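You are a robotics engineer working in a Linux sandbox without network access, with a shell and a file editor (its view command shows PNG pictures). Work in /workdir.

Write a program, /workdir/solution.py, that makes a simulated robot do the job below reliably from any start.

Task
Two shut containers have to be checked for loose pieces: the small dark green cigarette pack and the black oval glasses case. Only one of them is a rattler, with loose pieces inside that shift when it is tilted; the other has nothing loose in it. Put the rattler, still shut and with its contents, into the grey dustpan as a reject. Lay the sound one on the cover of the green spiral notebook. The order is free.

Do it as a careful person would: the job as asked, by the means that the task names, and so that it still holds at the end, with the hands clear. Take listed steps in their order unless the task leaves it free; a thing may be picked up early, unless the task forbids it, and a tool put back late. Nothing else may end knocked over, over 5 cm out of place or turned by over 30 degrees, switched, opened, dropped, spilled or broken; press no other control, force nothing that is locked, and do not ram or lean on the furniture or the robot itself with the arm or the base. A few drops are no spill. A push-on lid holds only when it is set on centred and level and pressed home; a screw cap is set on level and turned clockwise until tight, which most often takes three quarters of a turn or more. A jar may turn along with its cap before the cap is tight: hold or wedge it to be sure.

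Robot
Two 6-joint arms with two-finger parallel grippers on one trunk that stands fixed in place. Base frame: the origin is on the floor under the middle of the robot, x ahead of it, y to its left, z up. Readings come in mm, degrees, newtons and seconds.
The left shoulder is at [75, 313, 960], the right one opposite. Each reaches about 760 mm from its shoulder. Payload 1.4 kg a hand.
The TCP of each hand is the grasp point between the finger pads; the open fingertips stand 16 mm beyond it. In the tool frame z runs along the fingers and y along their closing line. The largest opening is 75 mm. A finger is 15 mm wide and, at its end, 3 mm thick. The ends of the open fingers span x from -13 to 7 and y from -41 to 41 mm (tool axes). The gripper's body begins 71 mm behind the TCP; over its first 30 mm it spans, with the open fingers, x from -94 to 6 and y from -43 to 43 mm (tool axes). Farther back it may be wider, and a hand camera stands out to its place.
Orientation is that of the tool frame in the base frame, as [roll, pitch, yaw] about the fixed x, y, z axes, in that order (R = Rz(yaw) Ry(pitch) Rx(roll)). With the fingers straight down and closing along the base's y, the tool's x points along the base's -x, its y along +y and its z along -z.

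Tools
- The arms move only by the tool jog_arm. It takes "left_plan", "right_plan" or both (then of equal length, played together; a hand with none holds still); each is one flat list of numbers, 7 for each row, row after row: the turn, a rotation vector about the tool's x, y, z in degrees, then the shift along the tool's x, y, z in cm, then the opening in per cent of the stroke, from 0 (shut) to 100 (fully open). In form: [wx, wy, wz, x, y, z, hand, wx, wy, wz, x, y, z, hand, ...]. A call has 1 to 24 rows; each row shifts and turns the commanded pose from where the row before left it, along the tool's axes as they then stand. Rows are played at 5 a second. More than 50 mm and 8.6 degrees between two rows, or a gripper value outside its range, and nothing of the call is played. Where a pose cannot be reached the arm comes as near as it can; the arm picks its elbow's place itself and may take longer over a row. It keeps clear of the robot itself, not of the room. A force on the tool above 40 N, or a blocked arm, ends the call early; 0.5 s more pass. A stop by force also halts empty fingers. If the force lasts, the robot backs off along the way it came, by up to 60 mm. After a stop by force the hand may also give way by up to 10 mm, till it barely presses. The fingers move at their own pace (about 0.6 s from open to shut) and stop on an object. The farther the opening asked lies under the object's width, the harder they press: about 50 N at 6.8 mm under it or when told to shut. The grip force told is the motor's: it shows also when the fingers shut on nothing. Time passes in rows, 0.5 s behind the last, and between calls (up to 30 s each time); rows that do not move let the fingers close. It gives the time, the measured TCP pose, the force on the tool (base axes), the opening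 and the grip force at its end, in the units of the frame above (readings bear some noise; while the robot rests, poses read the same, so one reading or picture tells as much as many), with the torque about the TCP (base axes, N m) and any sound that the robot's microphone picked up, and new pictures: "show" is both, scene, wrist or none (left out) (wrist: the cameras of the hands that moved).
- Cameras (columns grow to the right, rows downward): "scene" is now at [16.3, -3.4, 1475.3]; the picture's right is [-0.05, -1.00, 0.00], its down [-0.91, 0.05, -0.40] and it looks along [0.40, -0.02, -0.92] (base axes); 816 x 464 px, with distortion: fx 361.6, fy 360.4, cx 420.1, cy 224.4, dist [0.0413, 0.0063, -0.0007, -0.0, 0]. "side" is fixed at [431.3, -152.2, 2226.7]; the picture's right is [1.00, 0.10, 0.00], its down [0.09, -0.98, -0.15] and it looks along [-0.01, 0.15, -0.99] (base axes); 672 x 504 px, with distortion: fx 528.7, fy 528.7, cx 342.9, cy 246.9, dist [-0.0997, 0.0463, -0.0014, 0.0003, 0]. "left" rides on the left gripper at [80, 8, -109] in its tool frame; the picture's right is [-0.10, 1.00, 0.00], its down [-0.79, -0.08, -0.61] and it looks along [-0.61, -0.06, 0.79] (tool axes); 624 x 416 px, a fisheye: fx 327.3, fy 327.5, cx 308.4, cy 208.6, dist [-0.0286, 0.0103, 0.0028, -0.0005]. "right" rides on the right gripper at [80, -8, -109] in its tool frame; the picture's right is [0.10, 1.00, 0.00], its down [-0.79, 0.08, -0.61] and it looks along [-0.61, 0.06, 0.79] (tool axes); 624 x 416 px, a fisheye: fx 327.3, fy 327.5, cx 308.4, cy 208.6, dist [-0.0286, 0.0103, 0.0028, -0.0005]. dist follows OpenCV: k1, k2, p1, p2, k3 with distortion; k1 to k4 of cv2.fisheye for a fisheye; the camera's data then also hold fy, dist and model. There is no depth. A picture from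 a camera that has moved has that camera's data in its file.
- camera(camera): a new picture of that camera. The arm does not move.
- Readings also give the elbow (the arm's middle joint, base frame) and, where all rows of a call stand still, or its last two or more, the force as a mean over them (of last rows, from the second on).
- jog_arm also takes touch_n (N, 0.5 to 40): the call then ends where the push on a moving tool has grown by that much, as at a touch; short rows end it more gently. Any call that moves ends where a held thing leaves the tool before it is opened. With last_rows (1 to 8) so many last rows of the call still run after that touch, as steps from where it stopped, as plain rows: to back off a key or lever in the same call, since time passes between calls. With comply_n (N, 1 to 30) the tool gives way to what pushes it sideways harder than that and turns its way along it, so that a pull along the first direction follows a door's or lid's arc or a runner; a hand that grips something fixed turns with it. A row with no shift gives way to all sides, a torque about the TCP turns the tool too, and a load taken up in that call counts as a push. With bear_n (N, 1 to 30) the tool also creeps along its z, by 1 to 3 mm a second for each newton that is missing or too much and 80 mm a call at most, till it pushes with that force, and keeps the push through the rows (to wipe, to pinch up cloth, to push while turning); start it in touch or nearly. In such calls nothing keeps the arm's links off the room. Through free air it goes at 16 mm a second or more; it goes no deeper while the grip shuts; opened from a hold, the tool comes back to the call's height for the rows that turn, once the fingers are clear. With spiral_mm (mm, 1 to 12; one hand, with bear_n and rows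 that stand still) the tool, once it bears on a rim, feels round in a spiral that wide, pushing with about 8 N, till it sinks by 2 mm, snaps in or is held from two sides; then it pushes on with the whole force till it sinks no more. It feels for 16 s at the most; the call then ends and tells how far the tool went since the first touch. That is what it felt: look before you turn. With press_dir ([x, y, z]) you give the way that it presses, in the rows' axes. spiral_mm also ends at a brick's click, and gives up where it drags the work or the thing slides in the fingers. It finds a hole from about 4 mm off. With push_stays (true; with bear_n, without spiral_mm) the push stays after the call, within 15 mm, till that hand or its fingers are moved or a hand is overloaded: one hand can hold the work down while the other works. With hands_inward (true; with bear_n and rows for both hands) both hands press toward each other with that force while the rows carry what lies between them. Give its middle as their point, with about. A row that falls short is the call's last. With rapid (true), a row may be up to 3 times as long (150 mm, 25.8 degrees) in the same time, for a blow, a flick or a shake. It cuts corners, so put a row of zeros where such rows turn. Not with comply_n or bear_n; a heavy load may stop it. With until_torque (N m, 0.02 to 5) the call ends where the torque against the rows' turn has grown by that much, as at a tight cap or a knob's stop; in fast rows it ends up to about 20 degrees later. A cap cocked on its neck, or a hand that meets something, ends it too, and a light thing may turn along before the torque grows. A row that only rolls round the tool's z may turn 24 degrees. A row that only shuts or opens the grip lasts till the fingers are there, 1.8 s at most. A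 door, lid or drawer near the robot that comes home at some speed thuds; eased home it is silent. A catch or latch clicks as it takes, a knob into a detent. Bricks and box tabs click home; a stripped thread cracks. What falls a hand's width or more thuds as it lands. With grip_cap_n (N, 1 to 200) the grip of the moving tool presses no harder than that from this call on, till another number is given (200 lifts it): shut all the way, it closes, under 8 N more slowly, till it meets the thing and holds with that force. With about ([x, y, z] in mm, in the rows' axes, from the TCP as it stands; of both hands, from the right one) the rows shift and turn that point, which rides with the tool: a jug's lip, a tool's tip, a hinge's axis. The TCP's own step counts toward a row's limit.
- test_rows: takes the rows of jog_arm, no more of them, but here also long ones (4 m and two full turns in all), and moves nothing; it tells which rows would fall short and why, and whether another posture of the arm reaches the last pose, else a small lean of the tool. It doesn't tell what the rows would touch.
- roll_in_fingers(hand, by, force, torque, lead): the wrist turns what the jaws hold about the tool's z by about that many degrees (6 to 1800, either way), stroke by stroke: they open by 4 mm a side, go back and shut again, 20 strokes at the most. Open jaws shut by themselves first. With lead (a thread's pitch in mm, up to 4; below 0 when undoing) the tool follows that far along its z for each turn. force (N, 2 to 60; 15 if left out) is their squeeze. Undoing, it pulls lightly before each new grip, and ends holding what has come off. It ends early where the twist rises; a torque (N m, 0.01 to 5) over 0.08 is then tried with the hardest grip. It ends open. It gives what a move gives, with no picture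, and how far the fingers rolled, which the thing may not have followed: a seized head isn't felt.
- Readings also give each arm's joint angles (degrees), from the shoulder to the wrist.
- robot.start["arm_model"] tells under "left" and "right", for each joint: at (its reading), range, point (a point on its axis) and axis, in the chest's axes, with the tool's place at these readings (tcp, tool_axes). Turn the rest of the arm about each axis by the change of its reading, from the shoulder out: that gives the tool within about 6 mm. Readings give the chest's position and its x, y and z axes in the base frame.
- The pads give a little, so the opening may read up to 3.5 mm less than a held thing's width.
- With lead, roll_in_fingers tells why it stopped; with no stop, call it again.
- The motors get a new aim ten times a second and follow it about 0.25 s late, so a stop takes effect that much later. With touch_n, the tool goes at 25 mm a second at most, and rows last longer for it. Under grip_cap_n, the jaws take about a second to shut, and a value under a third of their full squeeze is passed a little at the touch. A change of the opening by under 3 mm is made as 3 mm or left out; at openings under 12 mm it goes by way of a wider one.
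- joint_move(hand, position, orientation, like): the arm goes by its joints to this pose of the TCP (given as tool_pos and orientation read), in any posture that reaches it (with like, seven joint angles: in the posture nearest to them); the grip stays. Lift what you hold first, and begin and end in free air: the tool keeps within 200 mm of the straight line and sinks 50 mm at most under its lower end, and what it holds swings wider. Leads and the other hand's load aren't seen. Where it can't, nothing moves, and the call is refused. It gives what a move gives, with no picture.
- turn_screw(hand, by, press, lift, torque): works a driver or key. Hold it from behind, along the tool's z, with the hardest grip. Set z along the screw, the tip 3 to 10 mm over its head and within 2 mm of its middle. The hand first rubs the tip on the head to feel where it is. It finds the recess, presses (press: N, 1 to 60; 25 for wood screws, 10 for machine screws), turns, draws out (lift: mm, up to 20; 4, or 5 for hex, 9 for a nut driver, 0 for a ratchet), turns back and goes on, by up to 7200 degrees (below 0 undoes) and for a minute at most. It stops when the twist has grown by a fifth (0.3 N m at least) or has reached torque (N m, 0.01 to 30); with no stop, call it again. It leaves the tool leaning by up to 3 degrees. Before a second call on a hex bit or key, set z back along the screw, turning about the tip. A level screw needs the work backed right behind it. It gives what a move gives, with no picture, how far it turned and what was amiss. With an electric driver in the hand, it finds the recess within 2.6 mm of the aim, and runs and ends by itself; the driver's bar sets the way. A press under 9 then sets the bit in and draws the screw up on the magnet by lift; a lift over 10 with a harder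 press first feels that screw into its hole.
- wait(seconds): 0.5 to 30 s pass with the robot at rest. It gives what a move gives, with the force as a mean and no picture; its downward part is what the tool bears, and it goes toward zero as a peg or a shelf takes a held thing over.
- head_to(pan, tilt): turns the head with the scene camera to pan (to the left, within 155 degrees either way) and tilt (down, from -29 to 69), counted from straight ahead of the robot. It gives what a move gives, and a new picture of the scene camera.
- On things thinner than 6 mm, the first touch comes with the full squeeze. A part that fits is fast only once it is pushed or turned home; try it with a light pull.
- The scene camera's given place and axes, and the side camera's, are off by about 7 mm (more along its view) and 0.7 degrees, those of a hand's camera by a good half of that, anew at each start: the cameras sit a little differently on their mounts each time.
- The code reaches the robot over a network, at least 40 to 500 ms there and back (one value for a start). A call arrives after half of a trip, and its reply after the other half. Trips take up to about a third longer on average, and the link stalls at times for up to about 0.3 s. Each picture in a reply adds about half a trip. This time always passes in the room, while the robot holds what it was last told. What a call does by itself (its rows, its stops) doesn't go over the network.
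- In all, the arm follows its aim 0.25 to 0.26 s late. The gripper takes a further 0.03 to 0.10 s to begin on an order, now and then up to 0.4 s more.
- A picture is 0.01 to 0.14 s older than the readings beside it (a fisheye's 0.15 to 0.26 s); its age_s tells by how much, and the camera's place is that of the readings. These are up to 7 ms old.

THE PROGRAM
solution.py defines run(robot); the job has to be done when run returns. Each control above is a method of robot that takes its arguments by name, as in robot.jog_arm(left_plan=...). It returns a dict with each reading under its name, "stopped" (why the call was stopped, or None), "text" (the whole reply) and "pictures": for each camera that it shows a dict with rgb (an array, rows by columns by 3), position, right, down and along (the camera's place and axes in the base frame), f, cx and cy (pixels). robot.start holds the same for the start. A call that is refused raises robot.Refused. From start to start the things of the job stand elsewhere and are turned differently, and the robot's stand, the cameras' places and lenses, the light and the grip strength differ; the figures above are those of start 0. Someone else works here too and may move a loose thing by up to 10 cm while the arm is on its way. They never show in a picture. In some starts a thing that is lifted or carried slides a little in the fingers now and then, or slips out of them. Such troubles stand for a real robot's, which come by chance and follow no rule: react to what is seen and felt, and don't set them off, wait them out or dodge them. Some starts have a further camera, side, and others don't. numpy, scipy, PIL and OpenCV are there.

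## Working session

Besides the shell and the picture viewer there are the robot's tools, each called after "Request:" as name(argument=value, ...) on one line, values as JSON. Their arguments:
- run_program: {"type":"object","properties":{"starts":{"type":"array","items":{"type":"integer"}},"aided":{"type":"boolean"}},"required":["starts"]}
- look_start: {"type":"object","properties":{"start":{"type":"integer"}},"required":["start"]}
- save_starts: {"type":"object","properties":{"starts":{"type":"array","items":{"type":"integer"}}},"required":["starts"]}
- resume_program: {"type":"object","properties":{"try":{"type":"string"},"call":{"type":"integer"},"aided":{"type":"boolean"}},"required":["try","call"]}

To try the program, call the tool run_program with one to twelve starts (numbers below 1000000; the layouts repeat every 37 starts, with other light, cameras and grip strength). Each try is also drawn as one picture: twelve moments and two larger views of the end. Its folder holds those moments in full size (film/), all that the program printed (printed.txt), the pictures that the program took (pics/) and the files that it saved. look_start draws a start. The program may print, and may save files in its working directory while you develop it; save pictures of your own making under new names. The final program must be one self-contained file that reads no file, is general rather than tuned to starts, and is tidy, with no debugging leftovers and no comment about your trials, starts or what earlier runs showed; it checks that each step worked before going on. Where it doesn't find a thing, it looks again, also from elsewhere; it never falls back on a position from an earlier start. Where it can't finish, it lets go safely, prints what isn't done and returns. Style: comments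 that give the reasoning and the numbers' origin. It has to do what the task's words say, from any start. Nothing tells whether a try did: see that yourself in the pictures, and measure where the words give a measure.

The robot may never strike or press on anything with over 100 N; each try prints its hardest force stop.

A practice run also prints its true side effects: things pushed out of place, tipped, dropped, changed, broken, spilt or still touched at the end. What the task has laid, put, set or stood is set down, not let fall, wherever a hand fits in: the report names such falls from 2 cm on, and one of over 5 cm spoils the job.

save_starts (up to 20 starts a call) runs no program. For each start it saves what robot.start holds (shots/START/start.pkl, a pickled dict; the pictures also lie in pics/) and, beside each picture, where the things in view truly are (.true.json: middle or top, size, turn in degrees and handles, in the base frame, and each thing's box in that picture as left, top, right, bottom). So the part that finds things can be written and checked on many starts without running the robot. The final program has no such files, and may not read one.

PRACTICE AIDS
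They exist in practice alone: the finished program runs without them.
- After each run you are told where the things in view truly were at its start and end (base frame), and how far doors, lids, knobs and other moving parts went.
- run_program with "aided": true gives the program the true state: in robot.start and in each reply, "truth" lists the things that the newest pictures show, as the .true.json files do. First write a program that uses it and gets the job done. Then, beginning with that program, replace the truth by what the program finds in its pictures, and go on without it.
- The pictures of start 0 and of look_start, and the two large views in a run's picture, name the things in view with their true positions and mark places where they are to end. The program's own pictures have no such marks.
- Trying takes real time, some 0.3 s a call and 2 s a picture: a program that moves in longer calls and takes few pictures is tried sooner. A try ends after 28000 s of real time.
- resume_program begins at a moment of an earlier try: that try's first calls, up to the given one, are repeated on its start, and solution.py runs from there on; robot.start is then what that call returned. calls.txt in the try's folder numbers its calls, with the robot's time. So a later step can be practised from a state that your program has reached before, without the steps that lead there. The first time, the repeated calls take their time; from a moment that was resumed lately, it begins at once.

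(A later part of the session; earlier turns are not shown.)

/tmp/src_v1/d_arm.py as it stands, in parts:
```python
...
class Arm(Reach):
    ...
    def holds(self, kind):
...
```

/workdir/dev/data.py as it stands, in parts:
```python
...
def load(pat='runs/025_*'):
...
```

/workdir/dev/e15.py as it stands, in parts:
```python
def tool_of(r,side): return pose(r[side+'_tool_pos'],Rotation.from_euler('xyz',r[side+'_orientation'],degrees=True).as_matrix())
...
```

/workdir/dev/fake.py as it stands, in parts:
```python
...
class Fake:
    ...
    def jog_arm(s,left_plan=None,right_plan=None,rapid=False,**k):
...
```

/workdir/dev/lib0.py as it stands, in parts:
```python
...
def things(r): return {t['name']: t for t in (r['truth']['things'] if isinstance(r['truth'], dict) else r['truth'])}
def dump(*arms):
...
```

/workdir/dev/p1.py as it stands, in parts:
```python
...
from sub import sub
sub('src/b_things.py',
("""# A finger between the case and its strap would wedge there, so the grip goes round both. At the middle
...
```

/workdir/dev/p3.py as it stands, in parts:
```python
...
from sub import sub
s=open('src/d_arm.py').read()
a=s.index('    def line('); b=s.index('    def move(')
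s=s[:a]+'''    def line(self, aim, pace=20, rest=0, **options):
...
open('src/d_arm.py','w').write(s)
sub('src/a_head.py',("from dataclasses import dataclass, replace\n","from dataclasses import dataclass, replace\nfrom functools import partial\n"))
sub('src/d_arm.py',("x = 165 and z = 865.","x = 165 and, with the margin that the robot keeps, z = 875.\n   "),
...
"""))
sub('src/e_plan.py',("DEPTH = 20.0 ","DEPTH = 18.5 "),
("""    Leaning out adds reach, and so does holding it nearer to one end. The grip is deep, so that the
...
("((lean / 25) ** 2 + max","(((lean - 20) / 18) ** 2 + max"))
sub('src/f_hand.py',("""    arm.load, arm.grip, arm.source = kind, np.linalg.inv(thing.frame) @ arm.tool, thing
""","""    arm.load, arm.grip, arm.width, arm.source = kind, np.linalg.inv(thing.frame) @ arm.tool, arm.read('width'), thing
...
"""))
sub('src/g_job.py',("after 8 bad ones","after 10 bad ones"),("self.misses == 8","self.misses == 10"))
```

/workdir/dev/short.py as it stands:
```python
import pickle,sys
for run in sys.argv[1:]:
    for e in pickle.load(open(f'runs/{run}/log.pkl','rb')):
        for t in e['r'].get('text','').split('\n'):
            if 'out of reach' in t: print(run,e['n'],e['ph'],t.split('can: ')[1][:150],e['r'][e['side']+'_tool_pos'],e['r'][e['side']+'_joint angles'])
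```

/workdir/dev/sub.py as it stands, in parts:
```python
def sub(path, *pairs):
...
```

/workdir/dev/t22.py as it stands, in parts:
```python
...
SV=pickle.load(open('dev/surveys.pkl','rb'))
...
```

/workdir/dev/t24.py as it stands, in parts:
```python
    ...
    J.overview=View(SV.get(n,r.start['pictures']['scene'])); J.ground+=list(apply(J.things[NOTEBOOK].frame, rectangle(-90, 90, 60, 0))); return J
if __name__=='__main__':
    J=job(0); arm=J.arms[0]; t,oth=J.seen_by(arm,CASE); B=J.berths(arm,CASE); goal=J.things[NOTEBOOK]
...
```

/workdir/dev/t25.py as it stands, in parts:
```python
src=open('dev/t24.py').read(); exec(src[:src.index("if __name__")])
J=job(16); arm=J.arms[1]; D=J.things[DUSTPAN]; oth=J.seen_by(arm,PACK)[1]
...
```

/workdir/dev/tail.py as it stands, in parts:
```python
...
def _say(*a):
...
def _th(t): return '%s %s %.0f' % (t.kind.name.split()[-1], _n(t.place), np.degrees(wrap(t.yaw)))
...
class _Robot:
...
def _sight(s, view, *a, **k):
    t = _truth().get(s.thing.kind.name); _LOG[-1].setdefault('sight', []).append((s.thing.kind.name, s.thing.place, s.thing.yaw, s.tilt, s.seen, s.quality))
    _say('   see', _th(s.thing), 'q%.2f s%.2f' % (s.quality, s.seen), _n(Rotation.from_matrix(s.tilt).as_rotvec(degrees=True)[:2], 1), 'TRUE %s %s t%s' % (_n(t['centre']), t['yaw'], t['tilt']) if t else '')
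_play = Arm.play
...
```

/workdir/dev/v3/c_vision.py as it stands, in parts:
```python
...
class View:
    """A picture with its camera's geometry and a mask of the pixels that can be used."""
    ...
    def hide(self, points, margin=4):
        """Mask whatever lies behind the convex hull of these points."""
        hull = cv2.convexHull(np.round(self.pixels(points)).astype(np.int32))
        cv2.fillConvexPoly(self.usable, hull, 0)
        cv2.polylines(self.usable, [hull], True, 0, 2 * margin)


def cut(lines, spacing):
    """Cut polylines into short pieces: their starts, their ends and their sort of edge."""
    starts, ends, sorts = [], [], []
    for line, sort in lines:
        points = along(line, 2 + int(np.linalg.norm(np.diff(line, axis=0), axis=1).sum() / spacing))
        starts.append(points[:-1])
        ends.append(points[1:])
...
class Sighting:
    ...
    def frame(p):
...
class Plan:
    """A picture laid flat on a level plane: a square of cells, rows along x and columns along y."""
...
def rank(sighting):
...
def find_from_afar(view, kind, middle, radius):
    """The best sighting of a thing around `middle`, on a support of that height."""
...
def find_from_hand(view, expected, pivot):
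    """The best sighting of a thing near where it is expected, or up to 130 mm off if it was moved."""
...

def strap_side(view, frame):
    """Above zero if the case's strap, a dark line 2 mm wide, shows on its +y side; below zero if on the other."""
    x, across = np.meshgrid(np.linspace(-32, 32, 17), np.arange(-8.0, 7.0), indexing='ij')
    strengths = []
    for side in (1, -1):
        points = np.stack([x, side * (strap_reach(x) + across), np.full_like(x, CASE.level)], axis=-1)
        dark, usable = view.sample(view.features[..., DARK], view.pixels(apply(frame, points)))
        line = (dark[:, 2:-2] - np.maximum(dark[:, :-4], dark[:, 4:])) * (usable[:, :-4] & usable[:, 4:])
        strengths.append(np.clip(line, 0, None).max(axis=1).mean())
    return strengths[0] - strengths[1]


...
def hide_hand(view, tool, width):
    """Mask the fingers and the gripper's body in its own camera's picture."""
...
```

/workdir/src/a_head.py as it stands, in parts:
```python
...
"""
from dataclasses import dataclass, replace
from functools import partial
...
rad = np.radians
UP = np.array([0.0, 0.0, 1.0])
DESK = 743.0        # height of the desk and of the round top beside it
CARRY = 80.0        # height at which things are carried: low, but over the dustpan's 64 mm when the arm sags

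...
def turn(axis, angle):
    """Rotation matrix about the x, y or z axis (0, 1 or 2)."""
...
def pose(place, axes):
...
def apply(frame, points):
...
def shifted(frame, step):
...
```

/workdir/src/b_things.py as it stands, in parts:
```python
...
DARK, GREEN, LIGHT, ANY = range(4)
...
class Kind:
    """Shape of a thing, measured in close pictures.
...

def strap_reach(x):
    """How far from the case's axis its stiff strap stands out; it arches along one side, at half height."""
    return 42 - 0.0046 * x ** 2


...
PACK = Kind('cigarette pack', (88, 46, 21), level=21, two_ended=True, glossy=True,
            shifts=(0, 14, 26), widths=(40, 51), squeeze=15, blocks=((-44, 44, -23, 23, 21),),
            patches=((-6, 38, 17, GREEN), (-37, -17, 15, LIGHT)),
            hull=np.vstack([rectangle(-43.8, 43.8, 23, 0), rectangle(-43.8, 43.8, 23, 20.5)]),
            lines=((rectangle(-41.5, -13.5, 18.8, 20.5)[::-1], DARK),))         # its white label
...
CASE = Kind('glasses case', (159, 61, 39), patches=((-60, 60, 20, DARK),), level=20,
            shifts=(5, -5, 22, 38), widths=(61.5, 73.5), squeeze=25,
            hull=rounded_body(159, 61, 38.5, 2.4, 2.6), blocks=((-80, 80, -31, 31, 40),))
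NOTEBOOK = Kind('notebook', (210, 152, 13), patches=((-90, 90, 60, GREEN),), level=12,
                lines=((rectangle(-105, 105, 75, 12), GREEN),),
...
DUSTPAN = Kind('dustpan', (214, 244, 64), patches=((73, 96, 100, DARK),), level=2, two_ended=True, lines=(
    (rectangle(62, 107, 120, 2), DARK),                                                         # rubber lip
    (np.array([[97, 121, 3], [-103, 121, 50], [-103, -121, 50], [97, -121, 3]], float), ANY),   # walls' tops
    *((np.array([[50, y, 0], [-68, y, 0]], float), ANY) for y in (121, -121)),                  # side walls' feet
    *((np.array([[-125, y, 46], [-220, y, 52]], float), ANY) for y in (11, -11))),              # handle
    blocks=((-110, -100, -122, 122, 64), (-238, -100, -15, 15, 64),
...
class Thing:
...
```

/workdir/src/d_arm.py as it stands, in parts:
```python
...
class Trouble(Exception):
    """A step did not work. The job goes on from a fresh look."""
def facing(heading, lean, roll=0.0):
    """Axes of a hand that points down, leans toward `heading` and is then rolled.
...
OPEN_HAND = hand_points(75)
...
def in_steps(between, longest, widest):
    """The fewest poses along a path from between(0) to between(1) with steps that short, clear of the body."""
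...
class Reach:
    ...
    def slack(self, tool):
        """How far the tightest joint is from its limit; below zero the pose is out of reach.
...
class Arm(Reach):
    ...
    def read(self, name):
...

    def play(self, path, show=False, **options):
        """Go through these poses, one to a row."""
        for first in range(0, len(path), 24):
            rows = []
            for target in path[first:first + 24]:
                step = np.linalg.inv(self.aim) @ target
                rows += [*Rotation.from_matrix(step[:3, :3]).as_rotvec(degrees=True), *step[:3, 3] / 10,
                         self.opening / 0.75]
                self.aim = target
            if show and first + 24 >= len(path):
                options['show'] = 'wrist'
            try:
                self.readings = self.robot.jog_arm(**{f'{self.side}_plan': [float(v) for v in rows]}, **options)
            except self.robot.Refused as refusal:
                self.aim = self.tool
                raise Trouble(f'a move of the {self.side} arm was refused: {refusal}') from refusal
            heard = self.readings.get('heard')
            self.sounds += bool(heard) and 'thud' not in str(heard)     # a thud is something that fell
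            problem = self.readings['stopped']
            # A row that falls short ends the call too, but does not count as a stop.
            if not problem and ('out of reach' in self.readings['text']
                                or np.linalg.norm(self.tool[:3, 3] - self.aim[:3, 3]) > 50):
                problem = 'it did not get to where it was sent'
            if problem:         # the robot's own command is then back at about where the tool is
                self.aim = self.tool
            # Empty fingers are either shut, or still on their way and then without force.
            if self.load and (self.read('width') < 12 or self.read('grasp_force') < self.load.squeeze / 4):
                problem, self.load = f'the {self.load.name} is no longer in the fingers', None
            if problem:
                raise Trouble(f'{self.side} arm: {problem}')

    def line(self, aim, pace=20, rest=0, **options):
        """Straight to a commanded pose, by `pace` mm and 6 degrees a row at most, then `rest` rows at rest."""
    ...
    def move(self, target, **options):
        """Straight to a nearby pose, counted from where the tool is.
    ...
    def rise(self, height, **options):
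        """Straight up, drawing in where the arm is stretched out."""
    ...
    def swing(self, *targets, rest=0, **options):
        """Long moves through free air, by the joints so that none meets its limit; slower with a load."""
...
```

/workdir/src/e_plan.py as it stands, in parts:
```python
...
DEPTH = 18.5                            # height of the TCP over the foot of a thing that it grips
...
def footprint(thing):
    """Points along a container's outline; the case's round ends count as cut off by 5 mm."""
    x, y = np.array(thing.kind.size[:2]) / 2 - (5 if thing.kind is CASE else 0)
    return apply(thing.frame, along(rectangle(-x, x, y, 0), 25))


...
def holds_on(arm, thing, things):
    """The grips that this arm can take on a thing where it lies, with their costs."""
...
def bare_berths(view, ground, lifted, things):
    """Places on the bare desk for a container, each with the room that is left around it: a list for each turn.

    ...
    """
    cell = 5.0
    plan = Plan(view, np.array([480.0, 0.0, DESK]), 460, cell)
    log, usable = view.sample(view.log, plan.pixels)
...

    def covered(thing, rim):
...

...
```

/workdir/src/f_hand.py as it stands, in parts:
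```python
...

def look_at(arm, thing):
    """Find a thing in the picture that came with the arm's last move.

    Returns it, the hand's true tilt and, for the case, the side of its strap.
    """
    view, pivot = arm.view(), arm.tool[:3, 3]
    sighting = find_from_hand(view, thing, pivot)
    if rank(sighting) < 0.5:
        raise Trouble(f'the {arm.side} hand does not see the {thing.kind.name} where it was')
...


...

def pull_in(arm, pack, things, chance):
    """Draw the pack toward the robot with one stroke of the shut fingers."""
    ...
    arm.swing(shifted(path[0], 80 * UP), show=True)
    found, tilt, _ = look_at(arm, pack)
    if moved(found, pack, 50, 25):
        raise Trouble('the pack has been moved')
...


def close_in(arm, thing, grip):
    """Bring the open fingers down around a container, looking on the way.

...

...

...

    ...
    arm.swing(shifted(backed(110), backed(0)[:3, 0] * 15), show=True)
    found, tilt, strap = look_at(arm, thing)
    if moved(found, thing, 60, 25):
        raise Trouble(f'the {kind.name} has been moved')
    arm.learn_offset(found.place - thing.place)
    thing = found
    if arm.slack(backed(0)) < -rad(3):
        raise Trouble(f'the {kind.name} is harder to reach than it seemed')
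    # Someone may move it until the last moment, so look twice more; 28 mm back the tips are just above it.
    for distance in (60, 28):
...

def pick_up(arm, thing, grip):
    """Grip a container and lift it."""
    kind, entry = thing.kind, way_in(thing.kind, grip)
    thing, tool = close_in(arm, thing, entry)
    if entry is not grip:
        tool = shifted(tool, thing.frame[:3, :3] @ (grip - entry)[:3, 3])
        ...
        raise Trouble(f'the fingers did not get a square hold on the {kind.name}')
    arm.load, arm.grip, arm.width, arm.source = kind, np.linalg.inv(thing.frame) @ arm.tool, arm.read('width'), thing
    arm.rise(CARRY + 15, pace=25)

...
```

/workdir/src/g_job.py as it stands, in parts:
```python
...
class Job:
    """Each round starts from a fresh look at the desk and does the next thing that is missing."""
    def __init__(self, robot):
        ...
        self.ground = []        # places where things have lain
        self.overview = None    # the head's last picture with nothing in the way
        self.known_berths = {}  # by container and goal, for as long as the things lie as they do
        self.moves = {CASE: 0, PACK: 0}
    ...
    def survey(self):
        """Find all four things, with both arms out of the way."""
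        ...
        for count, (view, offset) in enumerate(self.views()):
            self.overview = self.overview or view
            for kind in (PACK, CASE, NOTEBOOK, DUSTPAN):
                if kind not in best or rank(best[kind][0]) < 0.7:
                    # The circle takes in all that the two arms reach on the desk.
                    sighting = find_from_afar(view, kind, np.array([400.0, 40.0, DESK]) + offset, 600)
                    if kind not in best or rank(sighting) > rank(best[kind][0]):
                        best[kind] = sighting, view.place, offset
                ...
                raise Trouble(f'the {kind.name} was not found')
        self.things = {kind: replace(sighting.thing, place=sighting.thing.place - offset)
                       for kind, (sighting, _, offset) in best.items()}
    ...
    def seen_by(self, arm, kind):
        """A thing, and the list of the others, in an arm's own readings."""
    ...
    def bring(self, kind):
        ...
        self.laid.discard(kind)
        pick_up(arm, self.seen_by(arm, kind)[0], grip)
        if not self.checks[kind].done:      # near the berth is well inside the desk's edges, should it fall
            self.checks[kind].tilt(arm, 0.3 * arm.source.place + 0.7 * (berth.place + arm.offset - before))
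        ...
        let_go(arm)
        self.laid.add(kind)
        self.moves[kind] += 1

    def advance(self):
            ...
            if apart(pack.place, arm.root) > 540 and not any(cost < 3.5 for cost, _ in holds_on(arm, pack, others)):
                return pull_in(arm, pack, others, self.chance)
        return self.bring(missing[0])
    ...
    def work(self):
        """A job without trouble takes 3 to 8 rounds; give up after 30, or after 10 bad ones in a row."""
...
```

Request:
run_program(starts=[12,17], aided=true)

```text
start 12: the program ran to its end; ended at 68 s after 30 calls; force stops 0; side effects: cigarette pack on the floor; cigarette was pushed out of place; cigarette was pushed out of place; cigarette pack was dropped, not set down; cigarette pack was let fall 88 cm into its place; picture: runs/037_start12/film.png
truly, at the start (base frame, mm): cigarette pack middle [560.0, 356.0, 753.0], turned -155.0 degrees; dustpan middle [395.0, -313.0, 775.0], turned 85.0 degrees; glasses case middle [351.0, 252.0, 763.0], turned -106.0 degrees; notebook middle [548.0, 146.0, 749.0], turned 81.0 degrees; cover of the yellow paperback book middle [648.0, -62.0, 775.0], turned to -0.0 degrees (shut 0.0, open 180.0); front half of the yellow paperback book middle [648.0, -62.0, 772.0], turned to -0.0 degrees (shut 0.0, open 180.0); yellow paperback book middle [648.0, -62.0, 765.0], turned -94.0 degrees; cover of the blue paperback book middle [650.0, -65.0, 760.0], turned to -0.0 degrees (shut 0.0, open 180.0)
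truly, at the end (base frame, mm): cigarette pack middle [237.0, 842.0, 23.0], turned 123.0 degrees; dustpan middle [395.0, -313.0, 775.0], turned 85.0 degrees; glasses case middle [351.0, 252.0, 763.0], turned -106.0 degrees; notebook middle [548.0, 146.0, 749.0], turned 81.0 degrees
truly, parts that move: cover of the yellow paperback book turns from 0 (shut) to 180 (open) degrees: -0 at the start, -0 to -0 on the way, -0 at the end; front half of the yellow paperback book turns from 0 (shut) to 180 (open) degrees: -0 at the start, -0 to -0 on the way, -0 at the end; cover of the blue paperback book turns from 0 (shut) to 180 (open) degrees: -0 at the start, -0 to -0 on the way, -0 at the end; cigarette pack lid turns from 0 (shut) to 150 (open) degrees: -0 at the start, -0 to 0.1 on the way, 0 at the end; front half of the blue paperback book turns from 0 (shut) to 180 (open) degrees: -0 at the start, -0 to -0 on the way, -0 at the end

start 17: the program ran to its end; ended at 61 s after 26 calls; force stops 0; side effects: cigarette pack is still touched; picture: runs/037_start17/film.png
truly, at the start (base frame, mm): cigarette pack middle [674.0, 353.0, 753.0], turned 85.0 degrees; dustpan middle [397.0, -299.0, 775.0], turned 86.0 degrees; glasses case middle [313.0, 374.0, 763.0], turned 130.0 degrees; notebook middle [435.0, 72.0, 749.0], turned -100.0 degrees; cigarette pack lid middle [632.0, 357.0, 756.0], turned to -0.0 degrees (shut 0.0, open 150.0); cover of the yellow paperback book middle [648.0, -112.0, 775.0], turned to -0.0 degrees (shut 0.0, open 180.0); front half of the yellow paperback book middle [648.0, -112.0, 772.0], turned to -0.0 degrees (shut 0.0, open 180.0); yellow paperback book middle [648.0, -112.0, 765.0], turned -94.0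 degrees; cover of the blue paperback book middle [650.0, -115.0, 760.0], turned to -0.0 degrees (shut 0.0, open 180.0); front half of the blue paperback book middle [650.0, -115.0, 756.0], turned to -0.0 degrees (shut 0.0, open 180.0)
truly, at the end (base frame, mm): cigarette pack middle [505.0, 456.0, 832.0], turned -11.0 degrees; dustpan middle [397.0, -299.0, 775.0], turned 86.0 degrees; glasses case middle [313.0, 374.0, 763.0], turned 130.0 degrees; notebook middle [435.0, 72.0, 749.0], turned -100.0 degrees; cigarette pack lid middle [512.0, 497.0, 835.0], turned to 0.0 degrees (shut 0.0, open 150.0); cover of the pale pink paperback book middle [873.0, 639.0, 751.0], turned to -0.0 degrees (shut 0.0, open 180.0); front half of the pale pink paperback book middle [873.0, 639.0, 749.0], turned to -0.0 degrees (shut 0.0, open 180.0); pale pink paperback book middle [874.0, 639.0, 745.0], turned -41.0 degrees; cover of the black paperback book middle [826.0, 739.0, 771.0], turned to -0.0 degrees (shut 0.0, open 180.0); front half of the black paperback book middle [826.0, 739.0, 765.0], turned to -0.0 degrees (shut 0.0, open 180.0); black paperback book middle [826.0, 739.0, 755.0], turned -91.0 degrees
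truly, parts that move: cigarette pack lid turns from 0 (shut) to 150 (open) degrees: -0 at the start, -0 to -0 on the way, 0 at the end; cover of the yellow paperback book turns from 0 (shut) to 180 (open) degrees: -0 at the start, -0 to -0 on the way, -0 at the end; front half of the yellow paperback book turns from 0 (shut) to 180 (open) degrees: -0 at the start, -0 to -0 on the way, -0 at the end; cover of the blue paperback book turns from 0 (shut) to 180 (open) degrees: -0 at the start, -0 to -0 on the way, -0 at the end; front half of the blue paperback book turns from 0 (shut) to 180 (open) degrees: -0 at the start, -0 to -0 on the way, -0 at the end; cover of the pale pink paperback book turns from 0 (shut) to 180 (open) degrees: -0 at the start, -0 to -0 on the way, -0 at the end; front half of the pale pink paperback book turns from 0 (shut) to 180 (open) degrees: -0 at the start, -0 to -0 on the way, -0 at the end; cover of the white paperback book turns from 0 (shut) to 180 (open) degrees: -0 at the start, -0 to -0 on the way, -0 at the end
```

```bash
cd /workdir
for r in 12 17; do grep -v "see \|==" runs/037_start$r/trace.txt | cut -c1-170 | tail -n +9 | grep "slack\|DROP\|TROUBLE\|no pose\|n[0-9][0-9]\|thud"; echo; done; python - <<'E'
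import pickle
for r in (12,17):
    print([(e['n'],e['call'][0],list(e['r']['pictures'])) for e in pickle.load(open(f'/workdir/runs/037_start{r}/log.pkl','rb')) if e['r'].get('pictures') and e['n']>9])
E
```

```text
slack 0.09524583075425674
11 l t25.4 n25 at[334 151 1128] err[4 1 -2] e164 F[2 -1 1] w45.2 g13 T[350 149 1120] t101  
13 l t30.7 n17 at[398 250 1000] err[-2 -1 -0] e105 F[-4 -1 -3] w45.2 g13 T[391 250 988] t10  
14 l t35.3 n20 at[500 430 835] err[-0 0 2] e50 F[2 2 0] w45.2 g14 T[506 418 840] t62  
DROP 60 0 {'name': 'cigarette pack', 'centre': [492.0, 382.0, 753.0], 'size': [46.0, 76.0, 21.0], 'yaw': -1.0, 'tilt': 0, 'foot_top_z': [743.0, 764.0]}
26 l t60.6 n22 at[504 431 880] err[4 1 4] e110 F[0 0 2] w45.2 g13 T[507 442 876] t82  
29 l t66.8 n14 at[145 569 1000] err[-2 1 -4] e89 F[1 4 1] w74.9 g0 T[237 842 23] t90 thud, thud, thud, thud 
DROP 0 85 {'name': 'cigarette pack', 'centre': [237.0, 842.0, 23.0], 'size': [46.0, 76.0, 21.0], 'yaw': 123.0, 'tilt': 90, 'foot_top_z': [0.0, 46.0]}

slack 0.09524583075425674
11 l t27.2 n25 at[332 150 1130] err[2 -0 -0] e164 F[2 -0 0] w45.2 g13 T[336 143 1127] t102  
13 l t32.9 n17 at[399 248 1001] err[-1 -2 1] e105 F[-0 0 -0] w45.2 g13 T[402 247 992] t5  
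14 l t37.4 n19 at[501 429 837] err[1 -1 4] e98 F[-4 1 1] w45.2 g12 T[500 437 825] t55  
17 l t44.0 n14 at[147 567 999] err[0 -0 -5] e88 F[1 2 -1] w74.9 g0 T[510 457 753] t0  
DROP 60 0 {'name': 'cigarette pack', 'centre': [510.0, 457.0, 753.0], 'size': [46.0, 76.0, 21.0], 'yaw': -11.0, 'tilt': 0, 'foot_top_z': [743.0, 764.0]}
TROUBLE left arm: the cigarette pack is no longer in the fingers

[(12, 'h', ['scene']), (18, 'h', ['scene']), (19, 'j', ['left']), (20, 'j', ['left']), (21, 'j', ['left']), (22, 'j', ['left']), (30, 'h', ['scene'])]
[(12, 'h', ['scene']), (18, 'h', ['scene']), (19, 'j', ['left']), (20, 'j', ['left']), (21, 'j', ['left']), (22, 'j', ['left'])]
```

```bash
cd /workdir; tail -7 runs/037_start17/trace.txt | cut -c1-190; python - <<'E'
import pickle,cv2,numpy as np
ims=[[e for e in pickle.load(open(f'/workdir/runs/037_start{r}/log.pkl','rb')) if e['n']==12][0]['r']['pictures']['scene']['rgb'][:,200:620,::-1] for r in (12,17)]
cv2.imwrite('/workdir/dev/m1.png',cv2.LUT(np.hstack(ims),np.uint8(255*(np.arange(256)/255)**.6)))
E
```

```text
   see pack [510 464 745] 78 q0.94 s1.00 [0.8 -0.4] TRUE [510 457 753] -11.0 t0
23 l t54.9 n1 at[507 455 788] err[2 -1 6] e76 F[3 0 0] w74.9 g0 T[510 457 753] t0  
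24 l t56.5 n4 at[506 462 761] err[-1 -3 3] e76 F[-4 -2 2] w74.9 g0 T[510 457 753] t0  
25 l t59.8 n3 at[509 463 761] err[1 -2 4] e76 F[2 1 1] w45.2 g13 T[509 457 754] t0  
26 l t61.3 n4 at[504 462 843] err[-4 -3 -10] e68 F[-4 -2 -3] w46.0 g0 T[505 456 832] t1  
!! pick_up left arm: the cigarette pack is no longer in the fingers
TROUBLE left arm: the cigarette pack is no longer in the fingers
```

View /workdir/dev/m1.png

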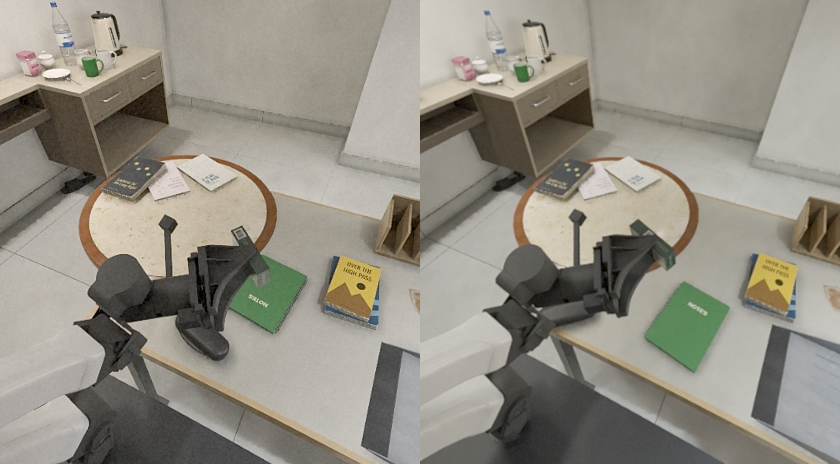

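```bash
cd /workdir; cat > dev/p4.py <<'E'
import sys; sys.path.insert(0,'dev')
from sub import sub
sub('src/b_things.py',
('''def strap_reach(x):''','''def upset(kind, order, *patches):
    """A container as it may lie after a fall: its axes in another order, and only these patches known."""
    size = tuple(kind.size[axis] for axis in order)
    return replace(kind, size=size, hull=(kind.hull - kind.size[2] / 2 * UP)[:, order] + size[2] / 2 * UP,
                   lines=(), patches=patches, level=kind.level * size[2] / kind.size[2])


def strap_reach(x):'''),
('''NOTEBOOK = Kind(''','''UPSET = {CASE: (upset(CASE, [0, 2, 1], (-60, 60, 10, DARK)),),                      # on its side
         PACK: (upset(PACK, [0, 1, 2], (-6, 38, 17, GREEN)),                        # face down
                upset(PACK, [0, 2, 1], (-6, 38, 6, GREEN)),                         # on its side
                upset(PACK, [1, 2, 0], (-17, 17, 6, GREEN)))}                       # on end
NOTEBOOK = Kind('''))
sub('src/c_vision.py',
('''def strap_side(''','''def in_any_posture(find, kind):
    """What find(kind) gives, unless that is doubtful and the thing fits clearly better on another face."""
    best = find(kind)
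    if rank(best) < 0.7:
        best = max([best] + [find(other) for other in UPSET.get(kind, ())],
                   key=lambda sighting: rank(sighting) - (0 if sighting is best else 0.12))
    return best


def strap_side('''))
sub('src/d_arm.py',
("""            rows = []
            for target in path[first:first + 24]:
                step = np.linalg.inv(self.aim) @ target
                rows += [*Rotation.from_matrix(step[:3, :3]).as_rotvec(degrees=True), *step[:3, 3] / 10,
                         self.opening / 0.75]
                self.aim = target
            if show and first + 24 >= len(path):
                options['show'] = 'wrist'
            try:
                self.readings = self.robot.jog_arm(**{f'{self.side}_plan': [float(v) for v in rows]}, **options)
            except self.robot.Refused as refusal:
                self.aim = self.tool
                raise Trouble(f'a move of the {self.side} arm was refused: {refusal}') from refusal
            heard = self.readings.get('heard')
            self.sounds += bool(heard) and 'thud' not in str(heard)     # a thud is something that fell
            problem""","""            if show and first + 24 >= len(path):
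                options['show'] = 'wrist'
            self.jog(path[first:first + 24], **options)
            problem"""),
("""            # Empty fingers are either shut, or still on their way and then without force.
            if self.load and (self.read('width') < 12 or self.read('grasp_force') < self.load.squeeze / 4):
                problem, self.load = f'the {self.load.name} is no longer in the fingers', None
""","""            # Fingers without force are either on their way to shut, or have only eased for a moment.
            if self.load and (problem or self.read('grasp_force') < self.load.squeeze / 4):
                self.jog([self.aim] * 5, **options)
            if self.load and self.read('width') < 12:
                problem, self.load = f'the {self.load.name} is no longer in the fingers', None
"""),
('''    def play(self, path, show=False, **options):
        """Go through these poses, one to a row."""
''','''    def jog(self, path, **options):
        """One call of jog_arm through these poses, one to a row."""
        rows = []
        for target in path:
            step = np.linalg.inv(self.aim) @ target
            rows += [*Rotation.from_matrix(step[:3, :3]).as_rotvec(degrees=True), *step[:3, 3] / 10, self.opening / 0.75]
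            self.aim = target
        try:
            self.readings = self.robot.jog_arm(**{f'{self.side}_plan': [float(v) for v in rows]}, **options)
        except self.robot.Refused as refusal:
            self.aim = self.tool
            raise Trouble(f'a move of the {self.side} arm was refused: {refusal}') from refusal
        heard = self.readings.get('heard')
        self.sounds += bool(heard) and 'thud' not in str(heard)     # a thud is something that fell

    def play(self, path, show=False, **options):
        """Go through these poses, and check that the arm got there and still has its load."""
'''))
E
python dev/p4.py; cat > dev/t26.py <<'E'
src=open('dev/t24.py').read(); exec(src[:src.index("if __name__")])
mid=np.array([400.,40,DESK])
def rk(v,k): s=find_from_afar(v,k,mid,600); return '%.2f%s'%(rank(s),s.thing.place[:2])
L=pickle.load(open('runs/033_start5/log.pkl','rb'))
for e in L:
    if 20<=e['n']<=32 and e['r'].get('pictures'):
        t=[x for x in e['r']['truth'] if 'case' in x['name']][0]
        if e['call']=='head_to': v=View(e['r']['pictures']['scene']); print(e['n'],t['centre'],t['tilt'],[rk(v,k) for k in (CASE,*UPSET[CASE])])
        elif 'left' in e['r']['pictures']:
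            T=tool_of(e['r'],'left'); v=View(e['r']['pictures']['left']); v.place-=T[:3,:3]@e['mount']; hide_hand(v,T,75)
            print(e['n'],'wrist',T[:3,3],[(lambda s:'%.2f%s'%(rank(s),s.thing.place))(find_from_hand(v,Thing(k,np.array([*t['centre'][:2],DESK])+e['offset'],rad(t['yaw'])),T[:3,3])) for k in (CASE,*UPSET[CASE])])
for n in sorted(SV)[:12]:
    out=[]
    for K in (CASE,PACK):
        v=View(SV[n]); a=[rank(find_from_afar(v,k,LAY[n][K].place,60)) for k in (K,*UPSET[K])]
        v.hide(apply(LAY[n][K].frame,K.hull),14); out+=[' '.join('%.2f'%x for x in a),'|']+[rk(v,k) for k in UPSET[K]]+['||']
    print(n,*out,flush=True)
E
python dev/t26.py
```

```text
20 [458.0, 120.0, 787.0] 83 ['0.65[486. 125.]', '1.00[475. 121.]']
21 [458.0, 120.0, 787.0] 83 ['0.65[486. 130.]', '1.00[475. 127.]']
22 [458.0, 120.0, 787.0] 83 ['0.61[477. 119.]', '1.00[474. 114.]']
23 wrist [432. 221. 863.] ['0.38[463. 100. 734.]', '0.93[456. 114. 738.]']
25 [458.0, 120.0, 787.0] 83 ['0.69[480. 122.]', '1.00[475. 121.]']
26 [458.0, 120.0, 787.0] 83 ['0.64[486. 129.]', '1.00[475. 127.]']
27 [458.0, 120.0, 787.0] 83 ['0.61[484. 118.]', '1.00[474. 114.]']
28 wrist [433. 195. 878.] ['0.40[462. 125. 741.]', '0.95[455. 123. 738.]']
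29 wrist [439. 177. 828.] ['0.48[470.  69. 737.]', '0.96[457. 122. 743.]']
32 [458.0, 120.0, 787.0] 83 ['0.69[481. 123.]', '1.00[475. 121.]']
0 0.99 0.71 | 0.75[ 977. -188.] || 0.88 0.85 0.68 0.48 | 0.42[519. -94.] 0.63[727. -30.] 0.78[704. -32.] ||
1 1.00 0.82 | 0.78[ 405. -187.] || 0.93 0.94 0.83 0.37 | 0.63[525.  23.] 0.60[ 736. -130.] 0.36[ 713. -127.] ||
3 1.00 0.53 | 0.74[ 962. -201.] || 0.62 0.54 0.38 0.37 | 0.65[489. 151.] 0.57[710.   2.] 0.62[688.   3.] ||
4 1.00 0.89 | 0.76[ 955. -202.] || 0.98 0.97 0.82 0.44 | 0.55[470.  45.] 0.71[707. -40.] 0.88[685. -41.] ||
5 0.98 0.57 | 0.73[ 933. -206.] || 0.95 0.94 0.53 0.41 | 0.65[457. 103.] 0.51[682. -47.] 0.61[661. -47.] ||
8 0.99 0.55 | 0.63[ 921. -209.] || 0.98 0.97 0.87 0.40 | 0.64[425. 120.] 0.55[ 742. -414.] 0.50[ 725. -461.] ||
9 1.00 0.90 | 0.76[ 423. -161.] || 0.84 0.88 0.58 0.45 | 0.66[531.  97.] 0.76[727. -44.] 0.80[704. -43.] ||
12 0.96 0.54 | 0.82[ 861. -156.] || 0.96 0.95 0.95 0.68 | 0.69[ 851. -313.] 0.71[ 761. -417.] 0.79[ 821. -284.] ||
14 1.00 0.72 | 0.45[ 435. -382.] || 0.84 0.79 0.40 0.48 | 0.54[693. 137.] 0.71[779. -49.] 0.70[753. -47.] ||
16 1.00 0.60 | 0.48[797. 117.] || 0.86 0.91 0.40 0.38 | 0.55[559. 120.] 0.39[833. 134.] 0.27[747.  97.] ||
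18 0.98 0.48 | 0.50[ 453. -427.] || 0.98 0.99 0.65 0.45 | 0.60[573.  33.] 0.63[730. -40.] 0.70[707. -42.] ||
19 0.99 0.78 | 0.75[394. -90.] || 0.97 0.96 0.79 0.36 | 0.64[492. 168.] 0.50[731.   1.] 0.59[709.   2.] ||
```

```bash
cd /workdir; cat > dev/p5.py <<'E'
import sys; sys.path.insert(0,'dev')
from sub import sub
sub('src/a_head.py',("from dataclasses import","from copy import copy\nfrom dataclasses import"))
s=open('src/c_vision.py').read()
a=s.index('def in_any_posture('); b=s.index('def strap_side(')
s=s[:a]+'''def or_upset(sighting, postures, find):
    """This sighting, unless it is doubtful and find(posture) fits clearly better for one of the postures."""
    others = [find(posture) for posture in postures if rank(sighting) < 0.85]
    return max([sighting] + others, key=lambda other: rank(other) - (0 if other is sighting else 0.12))


'''+s[b:]
open('src/c_vision.py','w').write(s)
sub('src/c_vision.py',("""        cv2.polylines(self.usable, [hull], True, 0, 2 * margin)
""","""        cv2.polylines(self.usable, [hull], True, 0, 2 * margin)

    def changed_since(self, earlier):
        \"\"\"This view, masked except around what has become a third darker since a picture from the same place.\"\"\"
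        darker = cv2.blur((earlier.log - self.log).max(axis=2), (5, 5)) > 0.4
        view = copy(self)
        view.usable = self.usable & cv2.dilate(np.uint8(darker), np.ones((23, 23)))
        return view
"""))
sub('src/f_hand.py',
('''def look_at(arm, thing):
    """Find a thing in the picture that came with the arm's last move.
''','''def look_at(arm, thing, postures=()):
    """Find a thing in the picture that came with the arm's last move, as it is given or in another posture.
'''),
("""    sighting = find_from_hand(view, thing, pivot)
""","""    sighting = or_upset(find_from_hand(view, thing, pivot), postures,
                        lambda posture: find_from_hand(view, replace(thing, kind=posture), pivot))
"""),
("if thing.kind is CASE else 0","if found.kind is CASE else 0"),
("def pull_in(arm, pack, things, chance):","def pull_in(arm, pack, things, postures, chance):"),
("    found, tilt, _ = look_at(arm, pack)\n","    found, tilt, _ = look_at(arm, pack, postures)\n"),
("def close_in(arm, thing, grip):","def close_in(arm, thing, grip, postures):"),
("    found, tilt, strap = look_at(arm, thing)\n","    found, tilt, strap = look_at(arm, thing, postures)\n"),
("""    thing = found
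    if arm.slack""","""    thing = found
    if thing.kind.size != kind.size:        # it is to be tipped over, so the fingers stay near its top
        grip = pose(thing.kind.size[2] * UP, grip[:3, :3])
    if arm.slack"""),
('''def pick_up(arm, thing, grip):
    """Grip a container and lift it."""
''','''def pick_up(arm, thing, grip, postures):
    """Grip a container and lift it. One that has fallen onto its side or end is only laid flat."""
'''),
("""    thing, tool = close_in(arm, thing, entry)
""","""    thing, tool = close_in(arm, thing, entry, postures)
    if thing.kind.size != kind.size:
        # A finger meets it after 27 mm at most and takes it over its edge in 20 more, away from the desk's rim.
        across = thing.frame[:3, 1]
        arm.move(shifted(tool, np.copysign(55, across @ (MIDDLE - thing.place)) * across), pace=8)
        arm.rise(CARRY)
        raise Trouble(f'the {kind.name} had to be laid flat first')
"""),
("arm.load, arm.grip, arm.width, arm.source = kind, np.linalg.inv(thing.frame) @ arm.tool, arm.read('width'), thing",
 "arm.load, arm.source = thing.kind, thing\n    arm.grip, arm.width = np.linalg.inv(thing.frame) @ arm.tool, arm.read('width')"))
sub('src/a_head.py',("CARRY = 80.0 ","MIDDLE = np.array([500.0, 60.0, DESK])      # of the area in which the two arms work\nCARRY = 80.0 "))
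sub('src/e_plan.py',("Plan(view, np.array([480.0, 0.0, DESK]), 460, cell)","Plan(view, MIDDLE, 460, cell)"))
sub('src/g_job.py',
("""        self.overview = None    # the head's last picture with nothing in the way
""","""        self.overview = None    # the head's last picture with nothing in the way,
        self.first_view = None  # and its first
        self.postures = {}      # other faces on which a container may lie since it was last touched
"""),
("""            self.overview = self.overview or view
""","""            self.overview, self.first_view = self.overview or view, self.first_view or view
"""),
("""                    # The circle takes in all that the two arms reach on the desk.
                    sighting = find_from_afar(view, kind, np.array([400.0, 40.0, DESK]) + offset, 600)
""","""                    sighting = find_from_afar(view, kind, MIDDLE + offset, RANGE)
                    if not count:       # without its label or its usual outline, it could be taken for clutter
                        sighting = or_upset(sighting, self.postures.get(kind, ()), lambda posture: find_from_afar(
                            view.changed_since(self.first_view), posture, MIDDLE, RANGE))
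"""),
("replace(sighting.thing, place=sighting.thing.place - offset)","Thing(kind, sighting.thing.place - offset, sighting.thing.yaw)"),
("""        pick_up(arm, self.seen_by(arm, kind)[0], grip)
""","""        postures, self.postures[kind] = self.postures.get(kind, ()), UPSET[kind]
        pick_up(arm, self.seen_by(arm, kind)[0], grip, postures)
"""),
("""        self.laid.add(kind)
""","""        self.laid.add(kind)
        self.postures[kind] = () if arm.source.kind is kind else UPSET[kind]
"""),
("pull_in(arm, pack, others, self.chance)","pull_in(arm, pack, others, self.postures.get(PACK, ()), self.chance)"))
sub('src/a_head.py',("CARRY = 80.0 ","RANGE = 600.0       # a circle of this radius about it takes in all that they reach on the desk\nCARRY = 80.0 "))
sub('dev/tail.py',("_say('   see', _th(s.thing),","_say('   see', _th(s.thing), '' if s.thing.kind in (PACK, CASE, NOTEBOOK, DUSTPAN) else 'UPSET%d' % s.thing.kind.size[2],"))
E
python dev/p5.py; cat > dev/e21.py <<'E'


_MODE=[None]
def run(robot):
    robot=_Robot(robot)
    try:
        J=Job(robot); arm=J.arms[0]; J.survey(); p=J.things[PACK].place
        mode='end' if p[1]>330 and p[0]<600 else 'side' if p[0]>650 else 'case'
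        K=CASE if mode=='case' else PACK; _say('MODE',mode)
        t,oth=J.seen_by(arm,K)
        spot=np.array([480,400,0.])
        if mode=='end':
            g=min([x for x in holds_on(arm,t,oth) if abs(x[1][2,2]+np.cos(rad(45)))<.01 and abs(x[1][0,3])>10],key=lambda x:x[0])[1]
            pick_up(arm,t,g,())
            T=pose([330,440,DESK+85],facing(rad(20),rad(-45)))
            for x in range(330,500,10):
                T=pose([x,470,DESK+75],facing(rad(60),rad(-45)))
                if arm.slack(T)>0 and x>=400: break
            _say('slack',arm.slack(T),T[:3,3])
            arm.swing(pose([450,450,DESK+160],facing(0,0)),shifted(T,30*UP)); arm.load=None; arm.line(shifted(T,-16*UP),pace=6); arm.opening=75; arm.play([arm.aim]*3); arm.rise(90)
        else:
            pick_up(arm,t,min(holds_on(arm,t,oth),key=lambda x:x[0])[1],())
            best=None
            for h in range(0,360,15):
              for roll in (88,-88):
                ax=turn(2,rad(h))@turn(0,rad(roll))@arm.grip[:3,:3]
                T=pose([560,450,DESK+12-(OPEN_HAND@ax[2]).min()],ax)
                if best is None or arm.slack(T)>arm.slack(best): best=T
            T=best; _say('slack',arm.slack(T),T[:3,3])
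            arm.swing(pose([520,420,DESK+170],facing(0,rad(20))),shifted(T,90*UP),T); arm.load=None; arm.opening=arm.read('width')+4; arm.play([arm.aim]*2)
            arm.play([shifted(arm.aim,-70*T[:3,2])]*3,rapid=True); arm.rise(130)
        J.postures[K]=UPSET[K]; J.checks[CASE].shifts=[0]; J.checks[PACK].shifts=[0]; J.missing=lambda:[K] if not J.moves[K] else []
        J.work()
    except Trouble as e: _say('TROUBLE',e)
    finally: _pickle.dump(_LOG, open('log.pkl', 'wb'))
E
dev/build.sh dev/tail.py dev/e21.py
```

```text
(no output)
```

Request:
run_program(starts=[12,17,5], aided=true)

```text
start 12: the program ran to its end; ended at 10 s after 4 calls; force stops 0; side effects: none; picture: runs/038_start12/film.png
truly, at the start (base frame, mm): cigarette pack middle [560.0, 356.0, 753.0], turned -155.0 degrees; dustpan middle [395.0, -313.0, 775.0], turned 85.0 degrees; glasses case middle [351.0, 252.0, 763.0], turned -106.0 degrees; notebook middle [548.0, 146.0, 749.0], turned 81.0 degrees; cover of the yellow paperback book middle [648.0, -62.0, 775.0], turned to -0.0 degrees (shut 0.0, open 180.0); front half of the yellow paperback book middle [648.0, -62.0, 772.0], turned to -0.0 degrees (shut 0.0, open 180.0); yellow paperback book middle [648.0, -62.0, 765.0], turned -94.0 degrees; cover of the blue paperback book middle [650.0, -65.0, 760.0], turned to -0.0 degrees (shut 0.0, open 180.0)
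truly, at the end (base frame, mm): cigarette pack middle [560.0, 356.0, 753.0], turned -155.0 degrees; dustpan middle [395.0, -313.0, 775.0], turned 85.0 degrees; glasses case middle [351.0, 252.0, 763.0], turned -106.0 degrees; notebook middle [548.0, 146.0, 749.0], turned 81.0 degrees; cigarette pack lid middle [578.0, 319.0, 756.0], turned to -0.0 degrees (shut 0.0, open 150.0)
truly, parts that move: cover of the yellow paperback book turns from 0 (shut) to 180 (open) degrees: -0 at the start, -0 to -0 on the way, -0 at the end; front half of the yellow paperback book turns from 0 (shut) to 180 (open) degrees: -0 at the start, -0 to -0 on the way, -0 at the end; cover of the blue paperback book turns from 0 (shut) to 180 (open) degrees: -0 at the start, -0 to -0 on the way, -0 at the end; cigarette pack lid turns from 0 (shut) to 150 (open) degrees: -0 at the start, -0 to -0 on the way, -0 at the end

start 17: the program ran to its end; ended at 207 s after 68 calls; force stops 0; side effects: cigarette was pushed out of place; ashtray was pushed out of place; cigarette pack was dropped, not set down; cigarette pack was let fall 17 cm into its place; picture: runs/038_start17/film.png
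truly, at the start (base frame, mm): cigarette pack middle [674.0, 353.0, 753.0], turned 85.0 degrees; dustpan middle [397.0, -299.0, 775.0], turned 86.0 degrees; glasses case middle [313.0, 374.0, 763.0], turned 130.0 degrees; notebook middle [435.0, 72.0, 749.0], turned -100.0 degrees; cigarette pack lid middle [632.0, 357.0, 756.0], turned to -0.0 degrees (shut 0.0, open 150.0); cover of the yellow paperback book middle [648.0, -112.0, 775.0], turned to -0.0 degrees (shut 0.0, open 180.0); front half of the yellow paperback book middle [648.0, -112.0, 772.0], turned to -0.0 degrees (shut 0.0, open 180.0); yellow paperback book middle [648.0, -112.0, 765.0], turned -94.0 degrees; cover of the blue paperback book middle [650.0, -115.0, 760.0], turned to -0.0 degrees (shut 0.0, open 180.0); front half of the blue paperback book middle [650.0, -115.0, 756.0], turned to -0.0 degrees (shut 0.0, open 180.0)
truly, at the end (base frame, mm): cigarette pack middle [488.0, 413.0, 753.0], turned -57.0 degrees; dustpan middle [397.0, -299.0, 775.0], turned 86.0 degrees; glasses case middle [313.0, 374.0, 763.0], turned 130.0 degrees; notebook middle [435.0, 72.0, 749.0], turned -100.0 degrees; ashtray middle [767.0, -369.0, 759.0], turned -41.0 degrees; cigarette butt middle [746.0, -359.0, 754.0], turned -29.0 degrees; cigarette butt middle [777.0, -385.0, 754.0], turned 71.0 degrees; cigarette butt middle [757.0, -387.0, 754.0], turned 45.0 degrees; book middle [885.0, -335.0, 857.0], turned -90.0 degrees; wooden book rack middle [895.0, -260.0, 808.0], turned 0.0 degrees; tumbler middle [920.0, -440.0, 789.0], turned 0.0 degrees; index card middle [590.0, -390.0, 745.0], its own corners [[554.0, -325.0, 744.0], [550.0, -452.0, 743.0], [626.0, -455.0, 743.0], [630.0, -328.0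, 744.0]], 100% lying open; sponge middle [810.0, -570.0, 759.0]; water bottle middle [935.0, -535.0, 849.0], turned -90.0 degrees; coaster middle [610.0, -520.0, 746.0], turned 0.0 degrees; cover of the blue paperback book middle [650.0, -115.0, 760.0], turned to -0.0 degrees (shut 0.0, open 180.0)
truly, parts that move: cigarette pack lid turns from 0 (shut) to 150 (open) degrees: -0 at the start, -0 to -0 on the way, 0 at the end; cover of the yellow paperback book turns from 0 (shut) to 180 (open) degrees: -0 at the start, -0 to -0 on the way, -0 at the end; front half of the yellow paperback book turns from 0 (shut) to 180 (open) degrees: -0 at the start, -0 to -0 on the way, -0 at the end; cover of the blue paperback book turns from 0 (shut) to 180 (open) degrees: -0 at the start, -0 to -0 on the way, -0 at the end; front half of the blue paperback book turns from 0 (shut) to 180 (open) degrees: -0 at the start, -0 to -0 on the way, -0 at the end; cover of the pale pink paperback book turns from 0 (shut) to 180 (open) degrees: -0 at the start, -0 to -0 on the way, -0 at the end; front half of the pale pink paperback book turns from 0 (shut) to 180 (open) degrees: -0 at the start, -0 to -0 on the way, -0 at the end; cover of the white paperback book turns from 0 (shut) to 180 (open) degrees: -0 at the start, -0 to -0 on the way, -0 at the end
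Looking again: the pack has been moved.
Looking again: the right hand does not see the cigarette pack where it was.
Looking again: the pack has been moved.
Looking again: the pack has been moved.
Looking again: the right hand does not see the cigarette pack where it was.
Looking again: the pack has been moved.
Looking again: the right hand does not see the cigarette pack where it was.
Looking again: the right hand does not see the cigarette pack where it was.
Looking again: the pack has been moved.
Looking again: the pack has been moved.
Not done: the cigarette pack is not set down at its goal.

start 5: the program ran to its end; ended at 82 s after 49 calls; force stops 0; side effects: none; picture: runs/038_start5/film.png
truly, at the start (base frame, mm): cigarette pack middle [613.0, 287.0, 753.0], turned -107.0 degrees; dustpan middle [423.0, -318.0, 775.0], turned 90.0 degrees; glasses case middle [321.0, 196.0, 763.0], turned -15.0 degrees; notebook middle [530.0, 70.0, 749.0], turned 90.0 degrees; cover of the yellow paperback book middle [648.0, -112.0, 775.0], turned to -0.0 degrees (shut 0.0, open 180.0); front half of the yellow paperback book middle [648.0, -112.0, 772.0], turned to -0.0 degrees (shut 0.0, open 180.0); yellow paperback book middle [648.0, -112.0, 765.0], turned -94.0 degrees; cover of the blue paperback book middle [650.0, -115.0, 760.0], turned to -0.0 degrees (shut 0.0, open 180.0); front half of the blue paperback book middle [650.0, -115.0, 756.0], turned to -0.0 degrees (shut 0.0, open 180.0)
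truly, at the end (base frame, mm): cigarette pack middle [612.0, 280.0, 753.0], turned -106.0 degrees; dustpan middle [423.0, -318.0, 775.0], turned 90.0 degrees; glasses case middle [524.0, 65.0, 776.0], turned -8.0 degrees; notebook middle [530.0, 70.0, 749.0], turned 90.0 degrees
truly, parts that move: cover of the yellow paperback book turns from 0 (shut) to 180 (open) degrees: -0 at the start, -0 to -0 on the way, -0 at the end; front half of the yellow paperback book turns from 0 (shut) to 180 (open) degrees: -0 at the start, -0 to -0 on the way, -0 at the end; cover of the blue paperback book turns from 0 (shut) to 180 (open) degrees: -0 at the start, -0 to -0 on the way, -0 at the end; front half of the blue paperback book turns from 0 (shut) to 180 (open) degrees: -0 at the start, -0 to -0 on the way, -0 at the end; cigarette pack lid turns from 0 (shut) to 150 (open) degrees: -0 at the start, -0 to -0 on the way, -0 at the end; cover of the pale pink paperback book turns from 0 (shut) to 180 (open) degrees: -0 at the start, -0 to -0 on the way, -0 at the end; front half of the pale pink paperback book turns from 0 (shut) to 180 (open) degrees: -0 at the start, -0 to -0 on the way, -0 at the end; cover of the black paperback book turns from 0 (shut) to 180 (open) degrees: -0 at the start, -0 to -0 on the way, -0 at the end
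Looking again: left arm: it did not get to where it was sent.
Looking again: left arm: it did not get to where it was sent.
Looking again: no arm can take the glasses case to the notebook.
Done: the glasses case lies on the notebook and the cigarette pack lies in the dustpan.
```

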